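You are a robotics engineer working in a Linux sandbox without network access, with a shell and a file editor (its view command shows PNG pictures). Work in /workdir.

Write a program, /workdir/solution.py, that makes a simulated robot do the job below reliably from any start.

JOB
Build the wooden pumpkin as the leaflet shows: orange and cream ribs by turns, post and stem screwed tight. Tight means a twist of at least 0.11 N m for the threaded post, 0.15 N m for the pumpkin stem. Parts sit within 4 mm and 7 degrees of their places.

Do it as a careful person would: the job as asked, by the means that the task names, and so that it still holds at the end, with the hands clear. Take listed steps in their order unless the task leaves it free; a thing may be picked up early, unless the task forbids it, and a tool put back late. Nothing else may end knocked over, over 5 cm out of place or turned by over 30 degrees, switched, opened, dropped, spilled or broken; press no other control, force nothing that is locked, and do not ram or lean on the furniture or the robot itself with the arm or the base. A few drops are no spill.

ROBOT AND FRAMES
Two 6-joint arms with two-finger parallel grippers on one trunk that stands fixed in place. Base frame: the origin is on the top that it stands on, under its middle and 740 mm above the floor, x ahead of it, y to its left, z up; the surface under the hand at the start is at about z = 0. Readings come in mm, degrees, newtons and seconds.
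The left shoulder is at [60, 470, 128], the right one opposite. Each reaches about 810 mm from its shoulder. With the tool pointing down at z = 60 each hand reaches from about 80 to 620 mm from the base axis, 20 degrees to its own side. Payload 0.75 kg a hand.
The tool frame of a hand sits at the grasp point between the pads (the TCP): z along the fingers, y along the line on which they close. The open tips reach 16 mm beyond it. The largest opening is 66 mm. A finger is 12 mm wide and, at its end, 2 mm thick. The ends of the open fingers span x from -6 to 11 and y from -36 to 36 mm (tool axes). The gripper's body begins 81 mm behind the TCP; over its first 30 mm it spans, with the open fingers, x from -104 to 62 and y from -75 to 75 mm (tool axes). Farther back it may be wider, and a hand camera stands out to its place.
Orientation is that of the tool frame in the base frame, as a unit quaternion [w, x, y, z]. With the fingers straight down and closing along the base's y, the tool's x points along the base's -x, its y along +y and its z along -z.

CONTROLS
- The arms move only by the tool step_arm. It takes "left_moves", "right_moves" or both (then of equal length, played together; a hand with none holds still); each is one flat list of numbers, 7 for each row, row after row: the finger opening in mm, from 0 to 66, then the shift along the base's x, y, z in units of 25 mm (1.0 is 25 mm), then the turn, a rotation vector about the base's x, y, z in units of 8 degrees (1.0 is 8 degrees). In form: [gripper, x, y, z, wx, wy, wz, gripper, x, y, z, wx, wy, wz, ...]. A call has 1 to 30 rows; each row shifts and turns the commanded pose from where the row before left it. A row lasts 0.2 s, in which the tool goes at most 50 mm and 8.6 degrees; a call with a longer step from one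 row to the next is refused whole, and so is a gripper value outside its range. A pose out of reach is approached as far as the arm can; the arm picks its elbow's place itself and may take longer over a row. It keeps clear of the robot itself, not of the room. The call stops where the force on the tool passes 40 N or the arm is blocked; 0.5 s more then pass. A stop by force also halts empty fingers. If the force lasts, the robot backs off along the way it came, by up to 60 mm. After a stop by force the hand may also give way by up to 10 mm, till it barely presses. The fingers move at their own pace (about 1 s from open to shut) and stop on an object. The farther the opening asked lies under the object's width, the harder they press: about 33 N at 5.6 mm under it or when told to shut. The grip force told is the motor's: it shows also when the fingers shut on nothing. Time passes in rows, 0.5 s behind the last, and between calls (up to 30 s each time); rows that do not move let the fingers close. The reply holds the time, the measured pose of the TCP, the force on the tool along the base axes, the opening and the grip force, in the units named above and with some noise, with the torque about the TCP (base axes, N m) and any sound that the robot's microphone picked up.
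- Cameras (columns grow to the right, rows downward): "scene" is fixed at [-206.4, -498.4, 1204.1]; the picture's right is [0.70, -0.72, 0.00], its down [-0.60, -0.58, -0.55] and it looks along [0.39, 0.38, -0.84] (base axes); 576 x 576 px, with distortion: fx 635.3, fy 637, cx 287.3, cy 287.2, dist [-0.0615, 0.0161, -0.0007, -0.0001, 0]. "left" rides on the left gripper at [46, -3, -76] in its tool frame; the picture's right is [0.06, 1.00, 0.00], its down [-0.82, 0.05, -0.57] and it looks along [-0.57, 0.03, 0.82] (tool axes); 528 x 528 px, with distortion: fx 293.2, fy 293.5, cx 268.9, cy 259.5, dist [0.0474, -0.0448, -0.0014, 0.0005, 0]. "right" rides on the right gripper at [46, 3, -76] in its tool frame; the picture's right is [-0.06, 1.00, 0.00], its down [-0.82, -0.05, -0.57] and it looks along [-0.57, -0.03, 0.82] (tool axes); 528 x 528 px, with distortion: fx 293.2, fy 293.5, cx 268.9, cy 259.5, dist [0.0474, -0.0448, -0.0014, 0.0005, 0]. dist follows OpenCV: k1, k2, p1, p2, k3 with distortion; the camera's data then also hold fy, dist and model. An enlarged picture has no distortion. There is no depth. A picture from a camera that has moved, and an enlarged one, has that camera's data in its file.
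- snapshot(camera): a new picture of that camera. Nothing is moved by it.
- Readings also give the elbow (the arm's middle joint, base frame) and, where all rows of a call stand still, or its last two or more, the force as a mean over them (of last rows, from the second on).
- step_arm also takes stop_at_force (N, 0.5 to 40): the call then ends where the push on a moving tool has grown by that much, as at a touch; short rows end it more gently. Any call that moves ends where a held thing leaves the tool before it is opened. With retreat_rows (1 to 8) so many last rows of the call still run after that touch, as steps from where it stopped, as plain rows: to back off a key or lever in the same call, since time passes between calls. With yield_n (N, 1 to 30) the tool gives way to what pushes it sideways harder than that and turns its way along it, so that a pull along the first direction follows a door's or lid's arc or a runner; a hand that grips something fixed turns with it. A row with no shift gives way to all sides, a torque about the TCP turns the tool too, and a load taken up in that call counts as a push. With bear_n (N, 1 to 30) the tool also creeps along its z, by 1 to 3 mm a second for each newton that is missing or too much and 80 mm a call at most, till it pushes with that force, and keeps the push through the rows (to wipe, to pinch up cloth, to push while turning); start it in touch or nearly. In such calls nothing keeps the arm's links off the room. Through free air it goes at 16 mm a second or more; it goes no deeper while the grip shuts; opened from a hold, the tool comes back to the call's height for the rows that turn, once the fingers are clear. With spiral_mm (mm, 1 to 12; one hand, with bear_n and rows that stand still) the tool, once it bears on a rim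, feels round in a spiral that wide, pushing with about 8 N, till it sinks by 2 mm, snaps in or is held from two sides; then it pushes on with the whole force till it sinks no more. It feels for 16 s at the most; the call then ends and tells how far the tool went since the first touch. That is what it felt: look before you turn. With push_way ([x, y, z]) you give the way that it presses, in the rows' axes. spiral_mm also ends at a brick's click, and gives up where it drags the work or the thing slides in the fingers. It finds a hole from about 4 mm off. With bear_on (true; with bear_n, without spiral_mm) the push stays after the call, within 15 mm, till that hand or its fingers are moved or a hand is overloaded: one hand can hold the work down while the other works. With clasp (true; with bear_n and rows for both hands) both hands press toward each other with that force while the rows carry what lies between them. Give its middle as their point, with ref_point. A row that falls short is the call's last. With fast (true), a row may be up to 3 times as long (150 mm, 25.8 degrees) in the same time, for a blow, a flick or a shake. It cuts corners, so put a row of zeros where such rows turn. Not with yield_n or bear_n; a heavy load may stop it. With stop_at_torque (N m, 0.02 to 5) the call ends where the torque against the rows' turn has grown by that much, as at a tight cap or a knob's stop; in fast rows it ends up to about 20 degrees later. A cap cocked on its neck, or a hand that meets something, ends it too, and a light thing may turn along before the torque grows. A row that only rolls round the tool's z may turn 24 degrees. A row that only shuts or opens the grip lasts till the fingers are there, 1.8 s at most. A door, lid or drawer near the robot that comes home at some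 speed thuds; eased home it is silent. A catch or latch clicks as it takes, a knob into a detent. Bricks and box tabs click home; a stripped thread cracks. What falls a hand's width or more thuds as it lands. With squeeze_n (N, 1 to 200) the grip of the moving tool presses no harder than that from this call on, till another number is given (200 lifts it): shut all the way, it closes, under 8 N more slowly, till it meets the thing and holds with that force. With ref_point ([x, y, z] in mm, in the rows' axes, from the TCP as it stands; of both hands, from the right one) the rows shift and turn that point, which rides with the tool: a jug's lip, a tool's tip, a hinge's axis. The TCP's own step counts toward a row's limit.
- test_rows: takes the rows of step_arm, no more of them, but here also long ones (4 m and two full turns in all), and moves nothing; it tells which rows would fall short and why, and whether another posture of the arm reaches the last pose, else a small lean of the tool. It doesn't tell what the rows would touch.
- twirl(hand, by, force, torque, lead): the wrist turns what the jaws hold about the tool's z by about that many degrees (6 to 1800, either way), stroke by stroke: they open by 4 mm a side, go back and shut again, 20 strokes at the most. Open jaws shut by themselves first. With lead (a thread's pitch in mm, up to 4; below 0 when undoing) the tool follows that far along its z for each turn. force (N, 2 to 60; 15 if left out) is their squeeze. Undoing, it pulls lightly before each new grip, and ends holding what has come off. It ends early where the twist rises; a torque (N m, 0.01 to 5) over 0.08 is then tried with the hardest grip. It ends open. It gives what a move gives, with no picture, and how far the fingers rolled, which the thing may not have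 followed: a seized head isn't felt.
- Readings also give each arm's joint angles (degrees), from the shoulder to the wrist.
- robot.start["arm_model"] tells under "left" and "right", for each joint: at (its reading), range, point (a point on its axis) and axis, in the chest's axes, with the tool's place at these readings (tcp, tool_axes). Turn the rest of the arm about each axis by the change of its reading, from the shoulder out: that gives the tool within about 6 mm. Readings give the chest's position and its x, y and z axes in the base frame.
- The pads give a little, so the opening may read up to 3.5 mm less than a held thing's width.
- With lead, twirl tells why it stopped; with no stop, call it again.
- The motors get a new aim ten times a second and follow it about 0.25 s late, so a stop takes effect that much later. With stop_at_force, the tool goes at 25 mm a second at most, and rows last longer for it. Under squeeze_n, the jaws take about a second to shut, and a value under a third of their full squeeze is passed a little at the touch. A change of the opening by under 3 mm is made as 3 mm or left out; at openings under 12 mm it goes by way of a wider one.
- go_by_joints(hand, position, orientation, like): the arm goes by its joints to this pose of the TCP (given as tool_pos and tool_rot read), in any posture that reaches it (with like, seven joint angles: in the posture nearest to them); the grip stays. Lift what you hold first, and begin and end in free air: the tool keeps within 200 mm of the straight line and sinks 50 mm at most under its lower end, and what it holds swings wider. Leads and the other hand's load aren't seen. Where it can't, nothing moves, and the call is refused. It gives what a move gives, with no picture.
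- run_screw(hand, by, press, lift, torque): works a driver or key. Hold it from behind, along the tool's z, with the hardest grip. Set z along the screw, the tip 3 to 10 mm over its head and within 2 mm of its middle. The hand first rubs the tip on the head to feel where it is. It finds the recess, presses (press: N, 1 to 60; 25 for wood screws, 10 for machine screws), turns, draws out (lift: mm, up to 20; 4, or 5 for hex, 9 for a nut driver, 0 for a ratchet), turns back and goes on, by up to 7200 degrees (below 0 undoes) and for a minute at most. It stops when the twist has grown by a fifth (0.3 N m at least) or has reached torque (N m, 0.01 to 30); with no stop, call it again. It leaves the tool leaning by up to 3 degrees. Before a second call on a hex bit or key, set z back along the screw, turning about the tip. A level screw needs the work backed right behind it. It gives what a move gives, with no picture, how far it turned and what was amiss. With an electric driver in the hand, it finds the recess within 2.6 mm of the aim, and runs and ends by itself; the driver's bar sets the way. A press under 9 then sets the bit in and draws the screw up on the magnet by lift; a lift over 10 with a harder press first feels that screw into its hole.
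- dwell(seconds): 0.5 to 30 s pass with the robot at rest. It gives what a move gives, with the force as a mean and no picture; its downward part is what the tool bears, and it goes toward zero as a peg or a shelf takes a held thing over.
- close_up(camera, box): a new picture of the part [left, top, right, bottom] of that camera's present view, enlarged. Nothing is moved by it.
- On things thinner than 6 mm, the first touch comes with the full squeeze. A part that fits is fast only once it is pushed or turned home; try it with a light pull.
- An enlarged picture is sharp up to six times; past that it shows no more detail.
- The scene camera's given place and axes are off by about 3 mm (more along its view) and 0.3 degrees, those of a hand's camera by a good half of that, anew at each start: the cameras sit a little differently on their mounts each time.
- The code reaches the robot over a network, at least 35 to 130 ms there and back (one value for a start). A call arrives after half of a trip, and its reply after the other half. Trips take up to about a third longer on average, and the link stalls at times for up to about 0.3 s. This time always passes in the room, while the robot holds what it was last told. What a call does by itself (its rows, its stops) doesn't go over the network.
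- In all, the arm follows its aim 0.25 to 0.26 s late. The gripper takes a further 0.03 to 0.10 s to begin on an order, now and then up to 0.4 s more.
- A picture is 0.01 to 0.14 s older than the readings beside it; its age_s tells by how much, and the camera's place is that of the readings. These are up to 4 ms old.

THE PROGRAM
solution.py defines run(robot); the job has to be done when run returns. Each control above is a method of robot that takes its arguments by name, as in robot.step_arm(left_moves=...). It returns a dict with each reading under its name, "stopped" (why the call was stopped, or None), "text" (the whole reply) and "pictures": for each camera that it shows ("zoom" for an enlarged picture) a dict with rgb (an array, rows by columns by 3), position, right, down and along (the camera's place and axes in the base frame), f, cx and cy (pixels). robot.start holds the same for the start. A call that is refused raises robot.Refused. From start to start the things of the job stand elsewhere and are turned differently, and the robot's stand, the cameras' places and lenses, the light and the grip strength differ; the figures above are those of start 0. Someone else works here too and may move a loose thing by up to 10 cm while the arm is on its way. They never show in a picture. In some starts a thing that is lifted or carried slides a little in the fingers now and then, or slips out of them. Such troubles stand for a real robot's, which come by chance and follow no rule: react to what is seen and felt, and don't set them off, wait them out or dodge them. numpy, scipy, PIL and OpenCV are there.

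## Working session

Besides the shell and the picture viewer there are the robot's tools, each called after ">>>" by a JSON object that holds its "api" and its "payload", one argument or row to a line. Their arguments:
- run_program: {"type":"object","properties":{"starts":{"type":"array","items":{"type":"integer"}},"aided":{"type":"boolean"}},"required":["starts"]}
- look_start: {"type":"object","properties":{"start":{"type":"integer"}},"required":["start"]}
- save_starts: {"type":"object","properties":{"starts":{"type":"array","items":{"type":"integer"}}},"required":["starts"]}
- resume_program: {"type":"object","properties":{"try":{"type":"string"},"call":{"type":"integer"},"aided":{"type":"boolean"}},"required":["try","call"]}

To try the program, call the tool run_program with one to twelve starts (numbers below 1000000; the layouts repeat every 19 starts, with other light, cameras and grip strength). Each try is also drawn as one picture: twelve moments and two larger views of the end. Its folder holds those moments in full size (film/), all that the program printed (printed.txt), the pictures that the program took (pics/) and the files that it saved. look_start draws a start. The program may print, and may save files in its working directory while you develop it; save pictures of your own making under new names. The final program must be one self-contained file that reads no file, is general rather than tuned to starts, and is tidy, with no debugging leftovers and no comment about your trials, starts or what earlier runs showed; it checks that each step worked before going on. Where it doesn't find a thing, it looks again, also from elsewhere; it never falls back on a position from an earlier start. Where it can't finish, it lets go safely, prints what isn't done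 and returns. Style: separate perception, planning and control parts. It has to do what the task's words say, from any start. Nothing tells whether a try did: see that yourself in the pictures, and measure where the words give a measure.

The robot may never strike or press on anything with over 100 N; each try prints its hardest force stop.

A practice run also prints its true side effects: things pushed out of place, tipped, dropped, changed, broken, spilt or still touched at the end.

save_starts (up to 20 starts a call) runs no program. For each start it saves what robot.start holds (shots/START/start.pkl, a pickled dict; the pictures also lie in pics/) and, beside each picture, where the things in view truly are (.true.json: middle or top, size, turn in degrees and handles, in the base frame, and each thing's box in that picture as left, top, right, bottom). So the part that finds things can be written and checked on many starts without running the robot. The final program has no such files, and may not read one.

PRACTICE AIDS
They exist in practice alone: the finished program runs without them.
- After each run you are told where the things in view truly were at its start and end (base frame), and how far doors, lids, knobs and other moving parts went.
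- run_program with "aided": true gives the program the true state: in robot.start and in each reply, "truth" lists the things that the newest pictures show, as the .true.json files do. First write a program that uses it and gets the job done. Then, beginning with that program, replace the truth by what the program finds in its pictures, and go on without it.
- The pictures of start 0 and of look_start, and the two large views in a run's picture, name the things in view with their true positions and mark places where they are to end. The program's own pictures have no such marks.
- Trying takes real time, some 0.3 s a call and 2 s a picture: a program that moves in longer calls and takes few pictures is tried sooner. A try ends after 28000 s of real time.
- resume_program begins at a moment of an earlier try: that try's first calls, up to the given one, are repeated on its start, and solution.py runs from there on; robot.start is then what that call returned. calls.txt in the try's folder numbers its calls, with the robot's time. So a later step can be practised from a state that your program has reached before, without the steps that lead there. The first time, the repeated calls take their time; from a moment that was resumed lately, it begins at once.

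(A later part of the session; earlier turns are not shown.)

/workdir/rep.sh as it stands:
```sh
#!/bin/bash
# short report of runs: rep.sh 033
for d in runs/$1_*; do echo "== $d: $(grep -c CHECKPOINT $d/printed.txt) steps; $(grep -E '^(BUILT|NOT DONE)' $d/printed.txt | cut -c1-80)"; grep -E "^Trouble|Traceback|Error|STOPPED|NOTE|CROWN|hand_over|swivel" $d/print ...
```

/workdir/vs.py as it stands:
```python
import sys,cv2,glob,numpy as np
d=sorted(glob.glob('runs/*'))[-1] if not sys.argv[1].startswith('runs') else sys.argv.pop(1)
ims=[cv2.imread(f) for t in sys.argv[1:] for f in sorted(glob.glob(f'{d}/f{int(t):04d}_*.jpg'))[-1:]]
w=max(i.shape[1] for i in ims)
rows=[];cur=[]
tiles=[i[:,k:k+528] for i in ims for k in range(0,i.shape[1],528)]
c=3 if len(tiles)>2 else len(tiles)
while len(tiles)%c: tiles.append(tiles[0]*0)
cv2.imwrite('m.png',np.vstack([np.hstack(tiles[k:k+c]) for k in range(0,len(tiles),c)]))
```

>>> {"api": "run_program", "payload": {
  "starts": [0,4,7,8,9,10],
  "aided": true
}}

```text
start 0: the program ran to its end; ended at 1762 s after 1418 calls; force stops 0; side effects: none; picture: runs/033_start0/film.png
truly, at the start (base frame, mm): round pumpkin base middle [248.0, -5.0, 19.0], turned -89.0 degrees; orange rib middle [401.0, 407.0, 78.0], turned -145.0 degrees; cream rib middle [452.0, 335.0, 78.0], turned -145.0 degrees; orange rib middle [426.0, 371.0, 78.0], turned -145.0 degrees; cream rib middle [417.0, -289.0, 78.0], turned 154.0 degrees; orange rib middle [436.0, -249.0, 78.0], turned 154.0 degrees; cream rib middle [477.0, 299.0, 78.0], turned -145.0 degrees; orange rib middle [398.0, -328.0, 78.0], turned 154.0 degrees; cream rib middle [378.0, -368.0, 78.0], turned 154.0 degrees; green crown middle [294.0, 163.0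, 11.0], turned -92.0 degrees; wooden leaf middle [97.0, -290.0, 43.0], turned -174.0 degrees; wooden leaf middle [101.0, -334.0, 43.0], turned -174.0 degrees; threaded post middle [497.0, 259.0, 81.0], turned 125.0 degrees; pumpkin stem middle [159.0, -142.0, 22.0], turned 103.0 degrees; long rib rack middle [446.0, 331.0, 11.0], turned -55.0 degrees; short rib rack middle [401.0, -306.0, 11.0], turned -116.0 degrees
truly, at the end (base frame, mm): round pumpkin base middle [249.0, -4.0, 19.0], turned -90.0 degrees; orange rib middle [293.0, 41.0, 80.0], turned 45.0 degrees; cream rib middle [312.0, -3.0, 80.0], turned 1.0 degrees; orange rib middle [204.0, 41.0, 80.0], turned 136.0 degrees; cream rib middle [249.0, -67.0, 80.0], turned -89.0 degrees; orange rib middle [292.0, -50.0, 80.0], turned -45.0 degrees; cream rib middle [246.0, 59.0, 80.0], turned 90.0 degrees; orange rib middle [204.0, -49.0, 80.0], turned -134.0 degrees; cream rib middle [186.0, -4.0, 80.0], turned -180.0 degrees; green crown middle [279.0, -778.0, 11.0], turned 64.0 degrees; wooden leaf middle [97.0, -290.0, 43.0], turned -174.0 degrees; wooden leaf middle [101.0, -334.0, 43.0], turned -174.0 degrees; threaded post middle [249.0, -4.0, 99.0], turned 127.0 degrees; pumpkin stem middle [159.0, -142.0, 22.0], turned 103.0 degrees; leaf pane middle [280.0, -939.0, 66.0], turned 0.0 degrees; leaf pane middle [280.0, -987.0, 66.0], turned 0.0 degrees
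cene short rack True [ 402.71 -318.9    -0.  ] 0
[1391  1704s cpu  85]   fit f1391_170 block:0.89 leaf:0.86 leaf:0.87 | leaf[ 0.  -0.   0.  -1.2  2.8  0.1] leaf[ 0.   0.1  0.  -1.1  2.8 -0. ]
[1391  1704s cpu  85]    confirm scene leaf block True [ 125.37 -321.55   -0.  ] 0
[1392  1704s cpu  85]   fit f1392_171 stem:0.77 | stem[ 0.  -0.   0.  -0.  -0.  -9.3]
[1392  1704s cpu  85]    confirm scene stem True [ 162.75 -153.37    0.  ] 0
NOT DONE: the crown, the stem, leaf 1, leaf 2, the last look
.............................................................................................................................................................................................................................................................................................................................................................................................................................................................................................................................................................................................................................................................................................................................................................................................................................................................................................................................................................................................................................................................................................................................................................................................................................................................................................................................................................................................................................................................................................................................................................................................................................................................................................................................................................................................................................................................................................................................................................................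...................................................................................................

start 4: the program ran to its end; ended at 1941 s after 1661 calls; force stops 0; side effects: none; picture: runs/033_start4/film.png
truly, at the start (base frame, mm): round pumpkin base middle [226.0, -47.0, 19.0], turned -63.0 degrees; orange rib middle [405.0, 426.0, 78.0], turned 164.0 degrees; cream rib middle [381.0, 341.0, 78.0], turned 164.0 degrees; orange rib middle [393.0, 383.0, 78.0], turned 164.0 degrees; cream rib middle [474.0, -237.0, 78.0], turned -168.0 degrees; orange rib middle [465.0, -194.0, 78.0], turned -168.0 degrees; cream rib middle [369.0, 298.0, 78.0], turned 164.0 degrees; orange rib middle [483.0, -280.0, 78.0], turned -168.0 degrees; cream rib middle [492.0, -324.0, 78.0], turned -168.0 degrees; green crown middle [303.0, 141.0, 11.0], turned -120.0 degrees; wooden leaf middle [113.0, -254.0, 43.0], turned 180.0 degrees; wooden leaf middle [113.0, -298.0, 43.0], turned 180.0 degrees; threaded post middle [351.0, 258.0, 81.0], turned 74.0 degrees; pumpkin stem middle [214.0, -215.0, 22.0], turned 63.0 degrees; long rib rack middle [375.0, 343.0, 11.0], turned -106.0 degrees; short rib rack middle [472.0, -260.0, 11.0], turned -78.0 degrees
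truly, at the end (base frame, mm): round pumpkin base middle [226.0, -47.0, 19.0], turned -63.0 degrees; orange rib middle [197.0, 9.0, 80.0], turned 117.0 degrees; cream rib middle [245.0, 13.0, 80.0], turned 72.0 degrees; orange rib middle [282.0, -18.0, 80.0], turned 28.0 degrees; cream rib middle [207.0, -107.0, 80.0], turned -108.0 degrees; orange rib middle [255.0, -103.0, 80.0], turned -63.0 degrees; cream rib middle [165.0, -28.0, 80.0], turned 162.0 degrees; orange rib middle [170.0, -76.0, 80.0], turned -153.0 degrees; cream rib middle [286.0, -66.0, 80.0], turned -18.0 degrees; green crown middle [385.0, -299.0, 11.0], turned 58.0 degrees; wooden leaf middle [113.0, -254.0, 43.0], turned 180.0 degrees; wooden leaf middle [113.0, -298.0, 43.0], turned 180.0 degrees; threaded post middle [226.0, -47.0, 99.0], turned -168.0 degrees; pumpkin stem middle [214.0, -215.0, 22.0], turned 63.0 degrees; leaf pane middle [280.0, -939.0, 66.0], turned 0.0 degrees; leaf pane middle [280.0, -987.0, 66.0], turned 0.0 degrees
.85 | leaf block[-1.1  0.3 -0.  -0.   0.   0. ] leaf[-0.  -0.   0.1 -1.3  3.   0. ] leaf[ 0.  -0.1  0.1 -1.2  3.   0.1]
[1654  1921s cpu 102]    confirm scene leaf block True [ 141.67 -280.95   -0.  ] 0
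[1655  1921s cpu 102]   fit f1655_222 stem:0.85 | stem[ 1.1  0.3  0.  -0.   0.  -6.7]
[1655  1921s cpu 102]    confirm scene stem True [ 219.22 -220.61    0.  ] 0
[1658  1931s cpu 102] release right
[1658  1931s cpu 102] release right
NOT DONE: the crown, the stem, leaf 1, leaf 2, the last look
................................................................................................................................................................................................................................................................................................................................................................................................................................................................................................................................................................................................................................................................................................................................................................................................................................................................................................................................................................................................................................................................................................................................................................................................................................................................................................................................................................................................................................................................................................................................................................................................................................................................................................................................................................................................................................................................................................................................................................................................................................................................................

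start 7: the program ran to its end; ended at 2034 s after 1674 calls; force stops 0; side effects: none; picture: runs/033_start7/film.png
truly, at the start (base frame, mm): round pumpkin base middle [259.0, -73.0, 19.0], turned -82.0 degrees; orange rib middle [352.0, 451.0, 78.0], turned 178.0 degrees; cream rib middle [348.0, 363.0, 78.0], turned 178.0 degrees; orange rib middle [350.0, 407.0, 78.0], turned 178.0 degrees; cream rib middle [477.0, -283.0, 78.0], turned -151.0 degrees; orange rib middle [455.0, -244.0, 78.0], turned -151.0 degrees; cream rib middle [346.0, 319.0, 78.0], turned 178.0 degrees; orange rib middle [498.0, -321.0, 78.0], turned -151.0 degrees; cream rib middle [520.0, -360.0, 78.0], turned -151.0 degrees; green crown middle [154.0, 123.0, 11.0], turned -98.0 degrees; wooden leaf middle [245.0, -310.0, 43.0], turned -177.0 degrees; wooden leaf middle [248.0, -354.0, 43.0], turned -177.0 degrees; threaded post middle [338.0, 276.0, 81.0], turned 88.0 degrees; pumpkin stem middle [102.0, -202.0, 22.0], turned 74.0 degrees; short rib rack middle [482.0, -305.0, 11.0], turned -61.0 degrees; leaf block middle [270.0, -331.0, 11.0], turned -87.0 degrees
truly, at the end (base frame, mm): round pumpkin base middle [259.0, -74.0, 19.0], turned -82.0 degrees; orange rib middle [268.0, -136.0, 80.0], turned -82.0 degrees; cream rib middle [297.0, -23.0, 80.0], turned 53.0 degrees; orange rib middle [250.0, -11.0, 80.0], turned 98.0 degrees; cream rib middle [221.0, -124.0, 80.0], turned -127.0 degrees; orange rib middle [196.0, -85.0, 80.0], turned -172.0 degrees; cream rib middle [208.0, -36.0, 80.0], turned 143.0 degrees; orange rib middle [322.0, -65.0, 80.0], turned 8.0 degrees; cream rib middle [310.0, -112.0, 80.0], turned -37.0 degrees; green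 crown middle [258.0, -74.0, 153.0], turned -97.0 degrees; wooden leaf middle [245.0, -310.0, 43.0], turned -177.0 degrees; wooden leaf middle [248.0, -354.0, 43.0], turned -177.0 degrees; threaded post middle [259.0, -74.0, 99.0], turned -156.0 degrees; pumpkin stem middle [259.0, -74.0, 186.0], turned 41.0 degrees; leaf pane middle [280.0, -939.0, 66.0], turned 0.0 degrees; leaf pane middle [280.0, -987.0, 66.0], turned 0.0 degrees
k:0.95 | 
[1672  2033s cpu 112]    confirm scene long rack True [344.55 368.74  -0.  ] 0
[1673  2033s cpu 112]   fit f1673_238 rack:0.89 | 
[1673  2033s cpu 112]    confirm scene short rack True [ 484.61 -302.82   -0.  ] 0
[1674  2033s cpu 112]   fit f1674_239 block:0.80 leaf:0.84 leaf:0.84 | leaf[-0.   0.  -0.1 -1.1  3.   0. ] leaf[ 0.  -0.  -0.1 -1.   2.8  0. ]
[1674  2033s cpu 112]    confirm scene leaf block True [ 272.34 -328.19    0.  ] 0
NOT DONE: the stem, leaf 1, leaf 2, the last look
.......................................................................................................................................................................................................................................................................................................................................................................................................................................................................................................................................................................................................................................................................................................................................................................................................................................................................................................................................................................................................................................................................................................................................................................................................................................................................................................................................................................................................................................................................................................................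.........................................................................................................................................................................................................................................................................................................................................................................................................................................................................................................................................................

start 8: the program ran to its end; ended at 1383 s after 1128 calls; force stops 0; side effects: none; picture: runs/033_start8/film.png
truly, at the start (base frame, mm): round pumpkin base middle [234.0, -21.0, 19.0], turned -101.0 degrees; orange rib middle [495.0, 357.0, 78.0], turned 141.0 degrees; cream rib middle [439.0, 289.0, 78.0], turned 141.0 degrees; orange rib middle [467.0, 323.0, 78.0], turned 141.0 degrees; cream rib middle [458.0, -331.0, 78.0], turned 152.0 degrees; orange rib middle [479.0, -292.0, 78.0], turned 152.0 degrees; cream rib middle [411.0, 255.0, 78.0], turned 141.0 degrees; orange rib middle [437.0, -370.0, 78.0], turned 152.0 degrees; cream rib middle [417.0, -409.0, 78.0], turned 152.0 degrees; green crown middle [257.0, 188.0, 11.0], turned -102.0 degrees; wooden leaf middle [217.0, -286.0, 43.0], turned -165.0 degrees; wooden leaf middle [229.0, -328.0, 43.0], turned -165.0 degrees; threaded post middle [378.0, 225.0, 81.0], turned 51.0 degrees; pumpkin stem middle [228.0, -178.0, 22.0], turned 64.0 degrees; short rib rack middle [442.0, -347.0, 11.0], turned -118.0 degrees; leaf block middle [245.0, -301.0, 11.0], turned -75.0 degrees
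truly, at the end (base frame, mm): round pumpkin base middle [234.0, -20.0, 19.0], turned -101.0 degrees; orange rib middle [199.0, 32.0, 80.0], turned 124.0 degrees; cream rib middle [246.0, 42.0, 80.0], turned 80.0 degrees; orange rib middle [287.0, 15.0, 80.0], turned 34.0 degrees; cream rib middle [223.0, -82.0, 80.0], turned -101.0 degrees; orange rib middle [270.0, -72.0, 80.0], turned -56.0 degrees; cream rib middle [172.0, -8.0, 80.0], turned 169.0 degrees; orange rib middle [182.0, -56.0, 80.0], turned -146.0 degrees; cream rib middle [297.0, -32.0, 80.0], turned -11.0 degrees; green crown middle [234.0, -20.0, 153.0], turned -57.0 degrees; wooden leaf middle [257.0, -58.0, 184.0], turned -57.0 degrees; wooden leaf middle [210.0, 16.0, 184.0], turned 123.0 degrees; threaded post middle [234.0, -20.0, 99.0], turned -86.0 degrees; pumpkin stem middle [234.0, -20.0, 186.0], turned 42.0 degrees; leaf pane middle [280.0, -939.0, 66.0], turned 0.0 degrees; leaf pane middle [280.0, -987.0, 66.0], turned 0.0 degrees
 -0.37]
[1124  1367s cpu  77] CHECKPOINT s13 call 1124
[1128  1383s cpu  77]   fit f1128_148 base:0.88 rib:0.92 rib:0.85 rib:0.80 rib:0.92 rib:0.88 rib:0.89 rib:0.92 rib:0.86 leaf:0.83 leaf:0.82 post:0.87 crown:0.88 stem:0.86 | cream rib[-0.   0.   0.1  0.1 -0.2 -1. ] leaf[0.3 0.4 0.4 2.2 2.1 0.1] leaf[-0.1 -0.2  0.1 -1.6  3.  -0.1] crown[ 0.2 -0.2  0.  -1.2 -0.8 -0.2]
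[1128  1383s cpu  77]    confirm scene base True [235.75 -17.09  24.  ] 0
[1128  1383s cpu  77] CHECKPOINT s14 call 1128
BUILT
................................................................................................................................................................................................................................................................................................................................................................................................................................................................................................................................................................................................................................................................................................................................................................................................................................................................................................................................................................................................................................................................................................................................................................................................................................................................................................................................................................................................................................................................................................................................................................................................................................................................................................................................................................................................................................................................................................................................................................................................................................................................................

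start 9: the program ran to its end; ended at 1498 s after 1249 calls; force stops 0; side effects: none; picture: runs/033_start9/film.png
truly, at the start (base frame, mm): round pumpkin base middle [243.0, -28.0, 19.0], turned -93.0 degrees; orange rib middle [444.0, 391.0, 78.0], turned -157.0 degrees; cream rib middle [477.0, 310.0, 78.0], turned -157.0 degrees; orange rib middle [461.0, 350.0, 78.0], turned -157.0 degrees; cream rib middle [483.0, -374.0, 78.0], turned 165.0 degrees; orange rib middle [494.0, -332.0, 78.0], turned 165.0 degrees; cream rib middle [494.0, 269.0, 78.0], turned -157.0 degrees; orange rib middle [471.0, -416.0, 78.0], turned 165.0 degrees; cream rib middle [460.0, -459.0, 78.0], turned 165.0 degrees; green crown middle [280.0, 140.0, 11.0], turned -65.0 degrees; wooden leaf middle [284.0, -327.0, 43.0], turned 143.0 degrees; wooden leaf middle [258.0, -362.0, 43.0], turned 143.0 degrees; threaded post middle [505.0, 226.0, 81.0], turned 113.0 degrees; pumpkin stem middle [196.0, -245.0, 22.0], turned 99.0 degrees; long rib rack middle [471.0, 307.0, 11.0], turned -67.0 degrees; leaf block middle [289.0, -358.0, 11.0], turned -127.0 degrees
truly, at the end (base frame, mm): round pumpkin base middle [243.0, -28.0, 19.0], turned -94.0 degrees; orange rib middle [180.0, -24.0, 80.0], turned 177.0 degrees; cream rib middle [201.0, 20.0, 80.0], turned 131.0 degrees; orange rib middle [247.0, 35.0, 80.0], turned 86.0 degrees; cream rib middle [285.0, -75.0, 80.0], turned -49.0 degrees; orange rib middle [306.0, -32.0, 80.0], turned -4.0 degrees; cream rib middle [290.0, 14.0, 80.0], turned 42.0 degrees; orange rib middle [239.0, -91.0, 80.0], turned -94.0 degrees; cream rib middle [195.0, -70.0, 80.0], turned -139.0 degrees; green crown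 middle [242.0, -27.0, 153.0], turned 177.0 degrees; wooden leaf middle [286.0, -29.0, 184.0], turned -3.0 degrees; wooden leaf middle [198.0, -25.0, 184.0], turned 177.0 degrees; threaded post middle [243.0, -28.0, 99.0], turned 57.0 degrees; pumpkin stem middle [243.0, -28.0, 186.0], turned 15.0 degrees; leaf block middle [287.0, -359.0, 11.0], turned -127.0 degrees; short rib rack middle [466.0, -394.0, 11.0], turned -104.0 degrees
l 1245
[1249  1498s cpu  83]   fit f1249_169 base:0.89 rib:0.88 rib:0.91 rib:0.90 rib:0.90 rib:0.89 rib:0.80 rib:0.86 rib:0.88 leaf:0.84 leaf:0.87 post:0.82 crown:0.87 stem:0.66 | cream rib[-0.1  0.   0.2 -0.2  0.6  0.2] orange rib[ 0.  -0.  -0.1  0.1 -0.6  0.3] leaf[ 0.1 -0.1  0.1 -1.   2.4  0.4] leaf[-0.   0.3  0.3  0.1  2.8  0. ] crown[-0.   0.  -0.3  0.6  0.  -0.2]
[1249  1498s cpu  83]    confirm scene base True [234.6  -19.85  24.  ] 0
[1249  1498s cpu  83] CHECKPOINT s14 call 1249
BUILT
......................................................................................................................................................................................................................................................................................................................................................................................................................................................................................................................................................................................................................................................................................................................................................................................................................................................................................................................................................................................................................................................................................................................................................................................................................................................................................................................................................................................................................................................................................................................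..........................................................................................................................................................................................................................................................................................................................................................................................................................................................................................................................................................

start 10: the program ran to its end; ended at 1597 s after 1304 calls; force stops 0; side effects: none; picture: runs/033_start10/film.png
truly, at the start (base frame, mm): round pumpkin base middle [249.0, -43.0, 19.0], turned -65.0 degrees; orange rib middle [366.0, 402.0, 78.0], turned -144.0 degrees; cream rib middle [418.0, 331.0, 78.0], turned -144.0 degrees; orange rib middle [392.0, 367.0, 78.0], turned -144.0 degrees; cream rib middle [477.0, -382.0, 78.0], turned 153.0 degrees; orange rib middle [497.0, -343.0, 78.0], turned 153.0 degrees; cream rib middle [444.0, 295.0, 78.0], turned -144.0 degrees; orange rib middle [458.0, -421.0, 78.0], turned 153.0 degrees; cream rib middle [438.0, -461.0, 78.0], turned 153.0 degrees; green crown middle [170.0, 175.0, 11.0], turned -90.0 degrees; wooden leaf middle [177.0, -318.0, 43.0], turned -143.0 degrees; wooden leaf middle [203.0, -353.0, 43.0], turned -143.0 degrees; threaded post middle [464.0, 256.0, 81.0], turned 126.0 degrees; pumpkin stem middle [349.0, -212.0, 22.0], turned 97.0 degrees; long rib rack middle [412.0, 327.0, 11.0], turned -54.0 degrees; leaf block middle [209.0, -322.0, 11.0], turned -53.0 degrees
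truly, at the end (base frame, mm): round pumpkin base middle [250.0, -49.0, 19.0], turned -70.0 degrees; orange rib middle [276.0, 9.0, 80.0], turned 65.0 degrees; cream rib middle [228.0, 10.0, 80.0], turned 110.0 degrees; orange rib middle [192.0, -22.0, 80.0], turned 155.0 degrees; cream rib middle [272.0, -108.0, 80.0], turned -70.0 degrees; orange rib middle [306.0, -77.0, 80.0], turned -25.0 degrees; cream rib middle [309.0, -27.0, 80.0], turned 20.0 degrees; orange rib middle [223.0, -106.0, 80.0], turned -115.0 degrees; cream rib middle [190.0, -71.0, 80.0], turned -160.0 degrees; green crown middle [250.0, -49.0, 153.0], turned -27.0 degrees; wooden leaf middle [177.0, -318.0, 43.0], turned -143.0 degrees; wooden leaf middle [203.0, -353.0, 43.0], turned -143.0 degrees; threaded post middle [250.0, -49.0, 99.0], turned 51.0 degrees; pumpkin stem middle [250.0, -49.0, 186.0], turned 39.0 degrees; long rib rack middle [412.0, 327.0, 11.0], turned -54.0 degrees; leaf block middle [209.0, -322.0, 11.0], turned -53.0 degrees
ge rib[ 0.  -0.2 -0.6  0.1  0.1  0.2] post[-0.1  0.3 -0.7 -1.1  0.6  0. ] crown[ 0.1  0.2  0.1  0.2 -0.6  0.7]
[1302  1596s cpu  86]    confirm scene base True [236.59 -44.88  24.  ] 0
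[1303  1596s cpu  86]   fit f1303_182 rack:0.67 | 
[1303  1596s cpu  86]    confirm scene long rack True [399.23 328.39  -0.  ] 0
[1304  1596s cpu  86]   fit f1304_183 rack:0.52 | 
[1304  1596s cpu  86]    confirm scene short rack True [ 446.02 -394.14   -0.  ] 0
NOT DONE: the stem, leaf 1, leaf 2, the last look
................................................................................................................................................................................................................................................................................................................................................................................................................................................................................................................................................................................................................................................................................................................................................................................................................................................................................................................................................................................................................................................................................................................................................................................................................................................................................................................................................................................................................................................................................................................................................................................................................................................................................................................................................................................................................................................................................................................................................................................................................................................................................
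```

```bash
cd /workdir && ./rep.sh 033 22
```

```text
== runs/033_start0: 10 steps; NOT DONE: the crown, the stem, leaf 1, leaf 2, the last look
[786  1026s cpu  50] hand_over crown
Trouble: the crown does not go in.
Trouble: the crown does not go in.
Trouble: the crown does not go in.
Trouble: the crown does not go in.
[1378  1691s cpu  83] STOPPED step_arm stopped in row 18 (right hand): the held thing left the tool; the commanded pose is now the measured one
[1378  1691s cpu  83] NOTE step_arm heard : thud
[1378  1691s cpu  83] NOTE step_arm stopped in row 18 (right hand) : the held thing left the tool; the commanded pose is now the measured one
Trouble: the crown slipped out of the right hand.
Trouble: the crown slipped out of the right hand.
== runs/033_start10: 11 steps; NOT DONE: the stem, leaf 1, leaf 2, the last look
Trouble: the left arm can't go straight there.
[970  1182s cpu  71]    CROWN 3.3
[1124  1371s cpu  75] STOPPED step_arm stopped in row 1 (right hand): the held thing left the tool; the commanded pose is now the measured one
[1124  1371s cpu  75] NOTE step_arm stopped in row 1 (right hand) : the held thing left the tool; the commanded pose is now the measured one
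Trouble: the right arm stopped: stopped in row 1 (right hand): the held thing left the tool; the commanded pose is now the measured one.
[1133  1382s cpu  76]    CROWN 1.7
[1168  1426s cpu  78] STOPPED step_arm stopped in row 3 (right hand): the held thing left the tool; the commanded pose is now the measured one
[1168  1426s cpu  78] NOTE step_arm stopped in row 3 (right hand) : the held thing left the tool; the commanded pose is now the measured one
Trouble: the right arm stopped: stopped in row 3 (right hand): the held thing left the tool; the commanded pose is now the measured one.
[1177  1439s cpu  78]    CROWN -2.8
[1213  1480s cpu  80] STOPPED step_arm stopped in row 1 (right hand): the held thing left the tool; the commanded pose is now the measured one
[1213  1480s cpu  80] NOTE step_arm stopped in row 1 (right hand) : the held thing left the tool; the commanded pose is now the measured one
Trouble: the right arm stopped: stopped in row 1 (right hand): the held thing left the tool; the commanded pose is now the measured one.
[1222  1493s cpu  81]    CROWN -3.0
[1257  1534s cpu  83] STOPPED step_arm stopped in row 3 (right hand): the held thing left the tool; the commanded pose is now the measured one
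[1257  1534s cpu  83] NOTE step_arm stopped in row 3 (right hand) : the held thing left the tool; the commanded pose is now the measured one
Trouble: the right arm stopped: stopped in row 3 (right hand): the held thing left the tool; the commanded pose is now the measured one.
[1266  1547s cpu  84]    CROWN -3.2
[1296  1584s cpu  85] STOPPED step_arm stopped in row 3 (right hand): the held thing left the tool; the commanded pose is now the measured one
[1296  1584s cpu  85] NOTE step_arm stopped in row 3 (right hand) : the held thing left the tool; the commanded pose is now the measured one
Trouble: the right arm stopped: stopped in row 3 (right hand): the held thing left the tool; the commanded pose is now the measured one.
== runs/033_start4: 10 steps; NOT DONE: the crown, the stem, leaf 1, leaf 2, the last look
[ 70   151s cpu  23] STOPPED step_arm stopped in row 11 (left hand): the held thing left the tool; the commanded pose is now the measured one
[ 70   151s cpu  23] NOTE step_arm stopped in row 11 (left hand) : the held thing left the tool; the commanded pose is now the measured one
Trouble: the post slipped out of the left hand.
[103   189s cpu  24] STOPPED step_arm stopped in row 9 (left hand): the held thing left the tool; the commanded pose is now the measured one
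[103   189s cpu  24] NOTE step_arm stopped in row 9 (left hand) : the held thing left the tool; the commanded pose is now the measured one
Trouble: the post slipped out of the left hand.
Trouble: the left arm can't go straight there.
[909  1158s cpu  62] hand_over crown
Trouble: the crown does not go in.
Trouble: the crown does not go in.
Trouble: the crown does not go in.
Trouble: the crown does not go in.
Trouble: the crown does not go in.
== runs/033_start7: 11 steps; NOT DONE: the stem, leaf 1, leaf 2, the last look
[828  1042s cpu  63]    CROWN -5.1
[980  1220s cpu  68]    CROWN -12.2
[980  1220s cpu  68] swivel crown
[999  1248s cpu  70]    CROWN 1.9
[1034  1287s cpu  73]    CROWN -14.6
[1034  1287s cpu  73] swivel crown
[1053  1314s cpu  74]    CROWN -10.9
[1106  1369s cpu  78]    CROWN -18.5
[1106  1369s cpu  78] swivel crown
Trouble: the crown does not stay in line with the orange ribs.
[1130  1405s cpu  80]    CROWN -11.2
[1182  1460s cpu  83]    CROWN -18.6
[1182  1460s cpu  83] swivel crown
[1200  1487s cpu  85]    CROWN -11.3
[1267  1550s cpu  89]    CROWN -19.1
[1267  1550s cpu  89] swivel crown
[1285  1576s cpu  90]    CROWN -10.6
[1321  1613s cpu  93]    CROWN -18.1
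[1321  1613s cpu  93] swivel crown
Trouble: the crown does not stay in line with the orange ribs.
[1345  1647s cpu  94]    CROWN -12.5
[1385  1690s cpu  96]    CROWN -16.0
== runs/033_start8: 15 steps; BUILT
[852  1051s cpu  60]    CROWN 7.1
[1005  1234s cpu  65]    CROWN -1.6
== runs/033_start9: 15 steps; BUILT
Trouble: the cream rib does not sit right.
[971  1168s cpu  66]    CROWN 7.0
[1130  1350s cpu  71]    CROWN 3.3
```

```bash
cd /workdir && awk '/CHECKPOINT s09/{f=1} f' runs/033_start0/printed.txt | sed -E 's/rib:[0-9./]+ //g; s/(orange|cream) rib\[[^]]*\]//g' | cut -c1-230 | head -60
```

```text
[757   989s cpu  50] CHECKPOINT s09 call 757
[757   989s cpu  50]    ROUTE crown [('left', 8.0, [-0.0, -0.0, 5.0], 180), ('right', 1.8, [-2.0, 1.0, 21.0], 15)]
[757   989s cpu  50] pick crown
[757   989s cpu  50] pick crown
[760   992s cpu  50]   fit f0760_111 crown:0.92/0.80 | crown[ 0.9 -0.2  0.1  0.  -0.5  2.2] left[-0.7  0.6  0.1 -0.1  0.4 -0.1] cam[-0.1 -0.   0.8 -0.  -0.1 -0. ]
[764  1000s cpu  50]   fit f0764_112 crown:0.86/0.76 | crown[-1.1 -0.2  0.6  1.1  2.6  6.4]
[777  1016s cpu  50]    took 56.9 33.0
[786  1026s cpu  50] hand_over crown
[795  1052s cpu  51]   fit f0795_113 crown:0.89/0.93/0.84 | pads[ 0.5  0.5 -0.5  1.2 -0.3  0.2] left[ 0.4 -0.8  0.8  0.2  0.6  0.1] right[-0.3 -0.2  1.2  0.  -0.5  0. ]
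[800  1055s cpu  51]   fit f0800_114 crown:0.88/0.93/0.83 | cam[ 0.  -0.   0.8  0.   0.  -0. ]
[809  1066s cpu  51]    took 56.8 32.8
[811  1070s cpu  51] hover right post
[811  1070s cpu  51] hover right post
[818  1090s cpu  53]   fit f0818_115 crown:0.59/0.85/0.85 base:0.62/0.00/0.45 post:0.80/0.65/0.68 | pads[ 1.2  0.   0.6  0.2 -0.5  0.2] right[-0.5 -0.4  1.2 -0.4  0.1  0.2]    left[-0.4  0.4  0.6  0.3 -0.   0.1]
[818  1090s cpu  53]    gauge [-1.22  2.49 16.19] [ 0.13 -0.58 -0.01] sup 0.85 [ 1.23  0.03  0.62  0.15 -0.5   0.15]
[824  1094s cpu  53]   fit f0824_116 crown:0.68/0.81/0.83 base:0.69/0.00/0.55 post:0.85/0.65/0.76 | right[-0.5 -0.3 -1.8  0.1 -0.1 -0. ]  
[824  1094s cpu  53]    gauge [ 0.14 -0.11 17.35] [ 0.19 -0.43 -0.56] sup 0.86 [ 1.2   0.07  0.76  0.27 -0.61  0.48]
[832  1100s cpu  54]   fit f0832_117 crown:0.60/0.81/0.86 base:0.70/0.00/0.43 post:0.81/0.65/0.80 |   left[-0.3  0.6  0.4  0.1  0.   0.1]
[832  1100s cpu  54]    gauge [0.17 0.23 5.44] [-0.17 -0.01  0.41] sup 0.84 [ 1.19  0.04  0.75  0.47 -0.59  0.75]
[843  1112s cpu  54]    pressed 16.2 calls 11 [5.  7.6 9.2] [0.28 0.58 0.58 0.13 0.14 0.32]
[850  1117s cpu  55]   fit f0850_118 crown:0.71/0.79/0.86 base:0.63/0.00/0.59 post:0.81/0.65/0.79 | pads[-0.   0.  -0.   0.1  0.1  0.7]   cam[ 0.  -0.1 -1.   0.  -0.   0. ] left[ 0.3 -0.1  0.6  0.  -0.1  0.1]
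[850  1117s cpu  55]    gauge [-0.17  0.35  4.87] [ 0.73  0.41 -0.73] sup 0.86 [ 1.18  0.07  0.71  0.54 -0.45  1.42]
[862  1130s cpu  55]    pressed 16.4 calls 12 [ 4.6  7.3 11. ] [0.29 0.58 0.58 0.13 0.14 0.32]
[873  1139s cpu  55]   fit f0873_119 crown:0.67/0.83/0.85 base:0.70/0.00/0.52 post:0.83/0.64/0.80 |   left[ 0.1  0.3  0.8  0.2 -0.1 -0. ]
[873  1139s cpu  55]    gauge [-0.14 -0.69  5.88] [ 1.06 -0.14 -0.83] sup 0.86 [ 1.15 -0.01  0.73  0.47 -0.36  1.72]
[889  1156s cpu  55]    pressed 16.6 calls 16 [ 4.   3.1 14. ] [0.29 0.57 0.52 0.12 0.15 0.29]
[900  1165s cpu  56]   fit f0900_120 crown:0.73/0.80/0.87 base:0.68/0.00/0.59 post:0.83/0.64/0.79 | pads[-0.2 -0.  -0.   0.   1.   0.1]  
[900  1165s cpu  56]    gauge [-0.8  -0.22  4.5 ] [1.36 1.14 0.43] sup 0.87 [ 0.99 -0.05  0.68  0.49  0.66  1.79]
[912  1178s cpu  56]    pressed 16.6 calls 12 [4.  7.5 9.9] [0.29 0.62 0.55 0.12 0.05 0.27]
[920  1184s cpu  57]   fit f0920_121 crown:0.67/0.83/0.85 base:0.75/0.00/0.45 post:0.83/0.64/0.77 |  
[920  1184s cpu  57]    gauge [ 0.2  -0.16  5.14] [-1.04 -0.05 -0.71] sup 0.86 [1.04 0.05 0.64 0.6  0.57 2.05]
[935  1200s cpu  57]    pressed 16.0 calls 15 [ 6.4 10.4 11.5] [0.31 0.62 0.45 0.05 0.03 0.22]
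[944  1207s cpu  58]   fit f0944_122 crown:0.78/0.81/0.86 base:0.70/0.00/0.55 post:0.83/0.64/0.85 |  
[944  1207s cpu  58]    gauge [0.18 0.17 5.55] [2.06 0.7  0.55] sup 0.88 [ 0.94 -0.01  0.62  0.35  0.94  1.66]
[956  1220s cpu  58]    pressed 16.3 calls 12 [ 4.2  5.7 10.9] [0.31 0.62 0.45 0.06 0.06 0.21]
Trouble: the crown does not go in.
[956  1220s cpu  58] recover
[956  1220s cpu  58] withdraw left
[956  1220s cpu  58] withdraw right
[961  1239s cpu  58] take_stock
[962  1239s cpu  59]   fit f0962_123 base:0.88 post:0.80 | base[ 0.4  0.6 -0.  -0.   0.   0.1]  
[962  1239s cpu  59]    confirm scene base True [252.95 -14.38  24.  ] 0
[963  1239s cpu  59]   fit f0963_124 rack:0.64 | 
[963  1239s cpu  59]    confirm scene long rack True [447.5  320.01  -0.  ] 0
[964  1239s cpu  59]   fit f0964_125 rack:0.69 | short rack[ 1.8 -3.3 -0.   0.  -0.  -0.6]
[964  1239s cpu  59]    confirm scene short rack True [ 401.52 -317.06   -0.  ] 0
[965  1239s cpu  59]   fit f0965_126 block:0.81 leaf:0.87 leaf:0.89 | leaf block[ 0.3 -2.1 -0.  -0.   0.   0. ] leaf[-0.1 -0.   0.1 -1.4  2.6  0.1] leaf[-0.  -0.1  0.1 -1.3  2.7 -0. ]
[965  1239s cpu  59]    confirm scene leaf block True [ 124.73 -319.57   -0.  ] 0
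[966  1239s cpu  59]   fit f0966_127 stem:0.72 | stem[ 0.   1.7  0.  -0.  -0.   3.1]
[966  1239s cpu  59]    confirm scene stem True [ 162.29 -151.87    0.  ] 0
[966  1239s cpu  59]    ROUTE crown [('right', 0.0, [-1.0, 1.0, 22.0], 16)]
[966  1239s cpu  59] hover right post
[966  1239s cpu  59] hover right post
[972  1256s cpu  61]   fit f0972_128 crown:0.63/0.79/0.85 base:0.70/0.00/0.57 post:0.80/0.64/0.84 | pads[ 0.2 -0.   0.1  0.1  1.7  0.3] right[-0.4 -0.8  0.6 -0.3  0.1  0.3] base[ 0.2 -0.6  0.  -0.  -0.  -0.1]   left[-0.3 -0.2  0.8
[972  1256s cpu  61]    gauge [ 3.64 -0.17  9.9 ] [ 1.31  2.21 -0.89] sup 0.84 [ 1.12 -0.02  0.73  0.42  2.69  1.96]
[978  1261s cpu  61]   fit f0978_129 crown:0.76/0.84/0.84 base:0.67/0.00/0.53 post:0.83/0.65/0.82 | pads[ 0.   0.  -0.1 -0.2 -0.  -0.7] right[-0.9  0.  -0.8  0.2  0.  -0.1]  
[978  1261s cpu  61]    gauge [-0.77  0.13 16.6 ] [-0.29  0.09  0.76] sup 0.88 [ 1.14 -0.02  0.67  0.2   2.69  1.31]
[986  1267s cpu  62]   fit f0986_130 crown:0.81/0.82/0.85 base:0.70/0.00/0.53 post:0.80/0.65/0.79 |  
[986  1267s cpu  62]    gauge [ 0.51 -0.32  5.37] [-0.69 -0.21  1.1 ] sup 0.89 [1.15 0.   0.73 0.27 2.57 0.99]
[998  1280s cpu  62]    pressed 16.3 calls 12 [ 3.7  4.4 12.8] [0.3  0.63 0.5  0.05 0.11 0.23]
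```

```bash
cd /workdir && python3 vs.py runs/033_start0 760 795 818; grep -E "crown" runs/033_start0/printed.txt | head -5 | cut -c1-200; grep -E "crown" runs/033_start4/printed.txt | head -5 | cut -c1-200
```

```text
[ 12    14s cpu  15]   fit f0012_5 crown:0.79 | crown[-0.7  2.2  0.  -0.   0.  16.8]
[ 12    14s cpu  15]   fit f0012_6 crown:0.80 | crown[ 0.   0.3  0.  -0.  -0.   4.8]
[ 12    14s cpu  15]   fit f0012_7 crown:0.78 | crown[-0.8 -2.2 -0.  -0.  -0.  19.4]
[ 12    14s cpu  15]   fit f0012_8 crown:0.74 | crown[-0.2  0.  -0.  -0.  -0.   1.9]
[ 12    14s cpu  15]    confirm scene crown True [297.94 148.99  21.  ] 180
[ 12     9s cpu  17]   fit f0012_7 crown:0.81 | crown[-1.9 -1.7 -0.  -0.  -0.  26.8]
[ 12     9s cpu  17]   fit f0012_8 crown:0.78 | 
[ 12     9s cpu  17]   fit f0012_9 crown:0.82 | crown[-1.5  1.8  0.   0.   0.  13.9]
[ 12     9s cpu  17]   fit f0012_10 crown:0.88 | crown[-0.   0.1  0.  -0.   0.  -1.3]
[ 12     9s cpu  17]    confirm scene crown True [305.14 136.16  21.  ] 180
```

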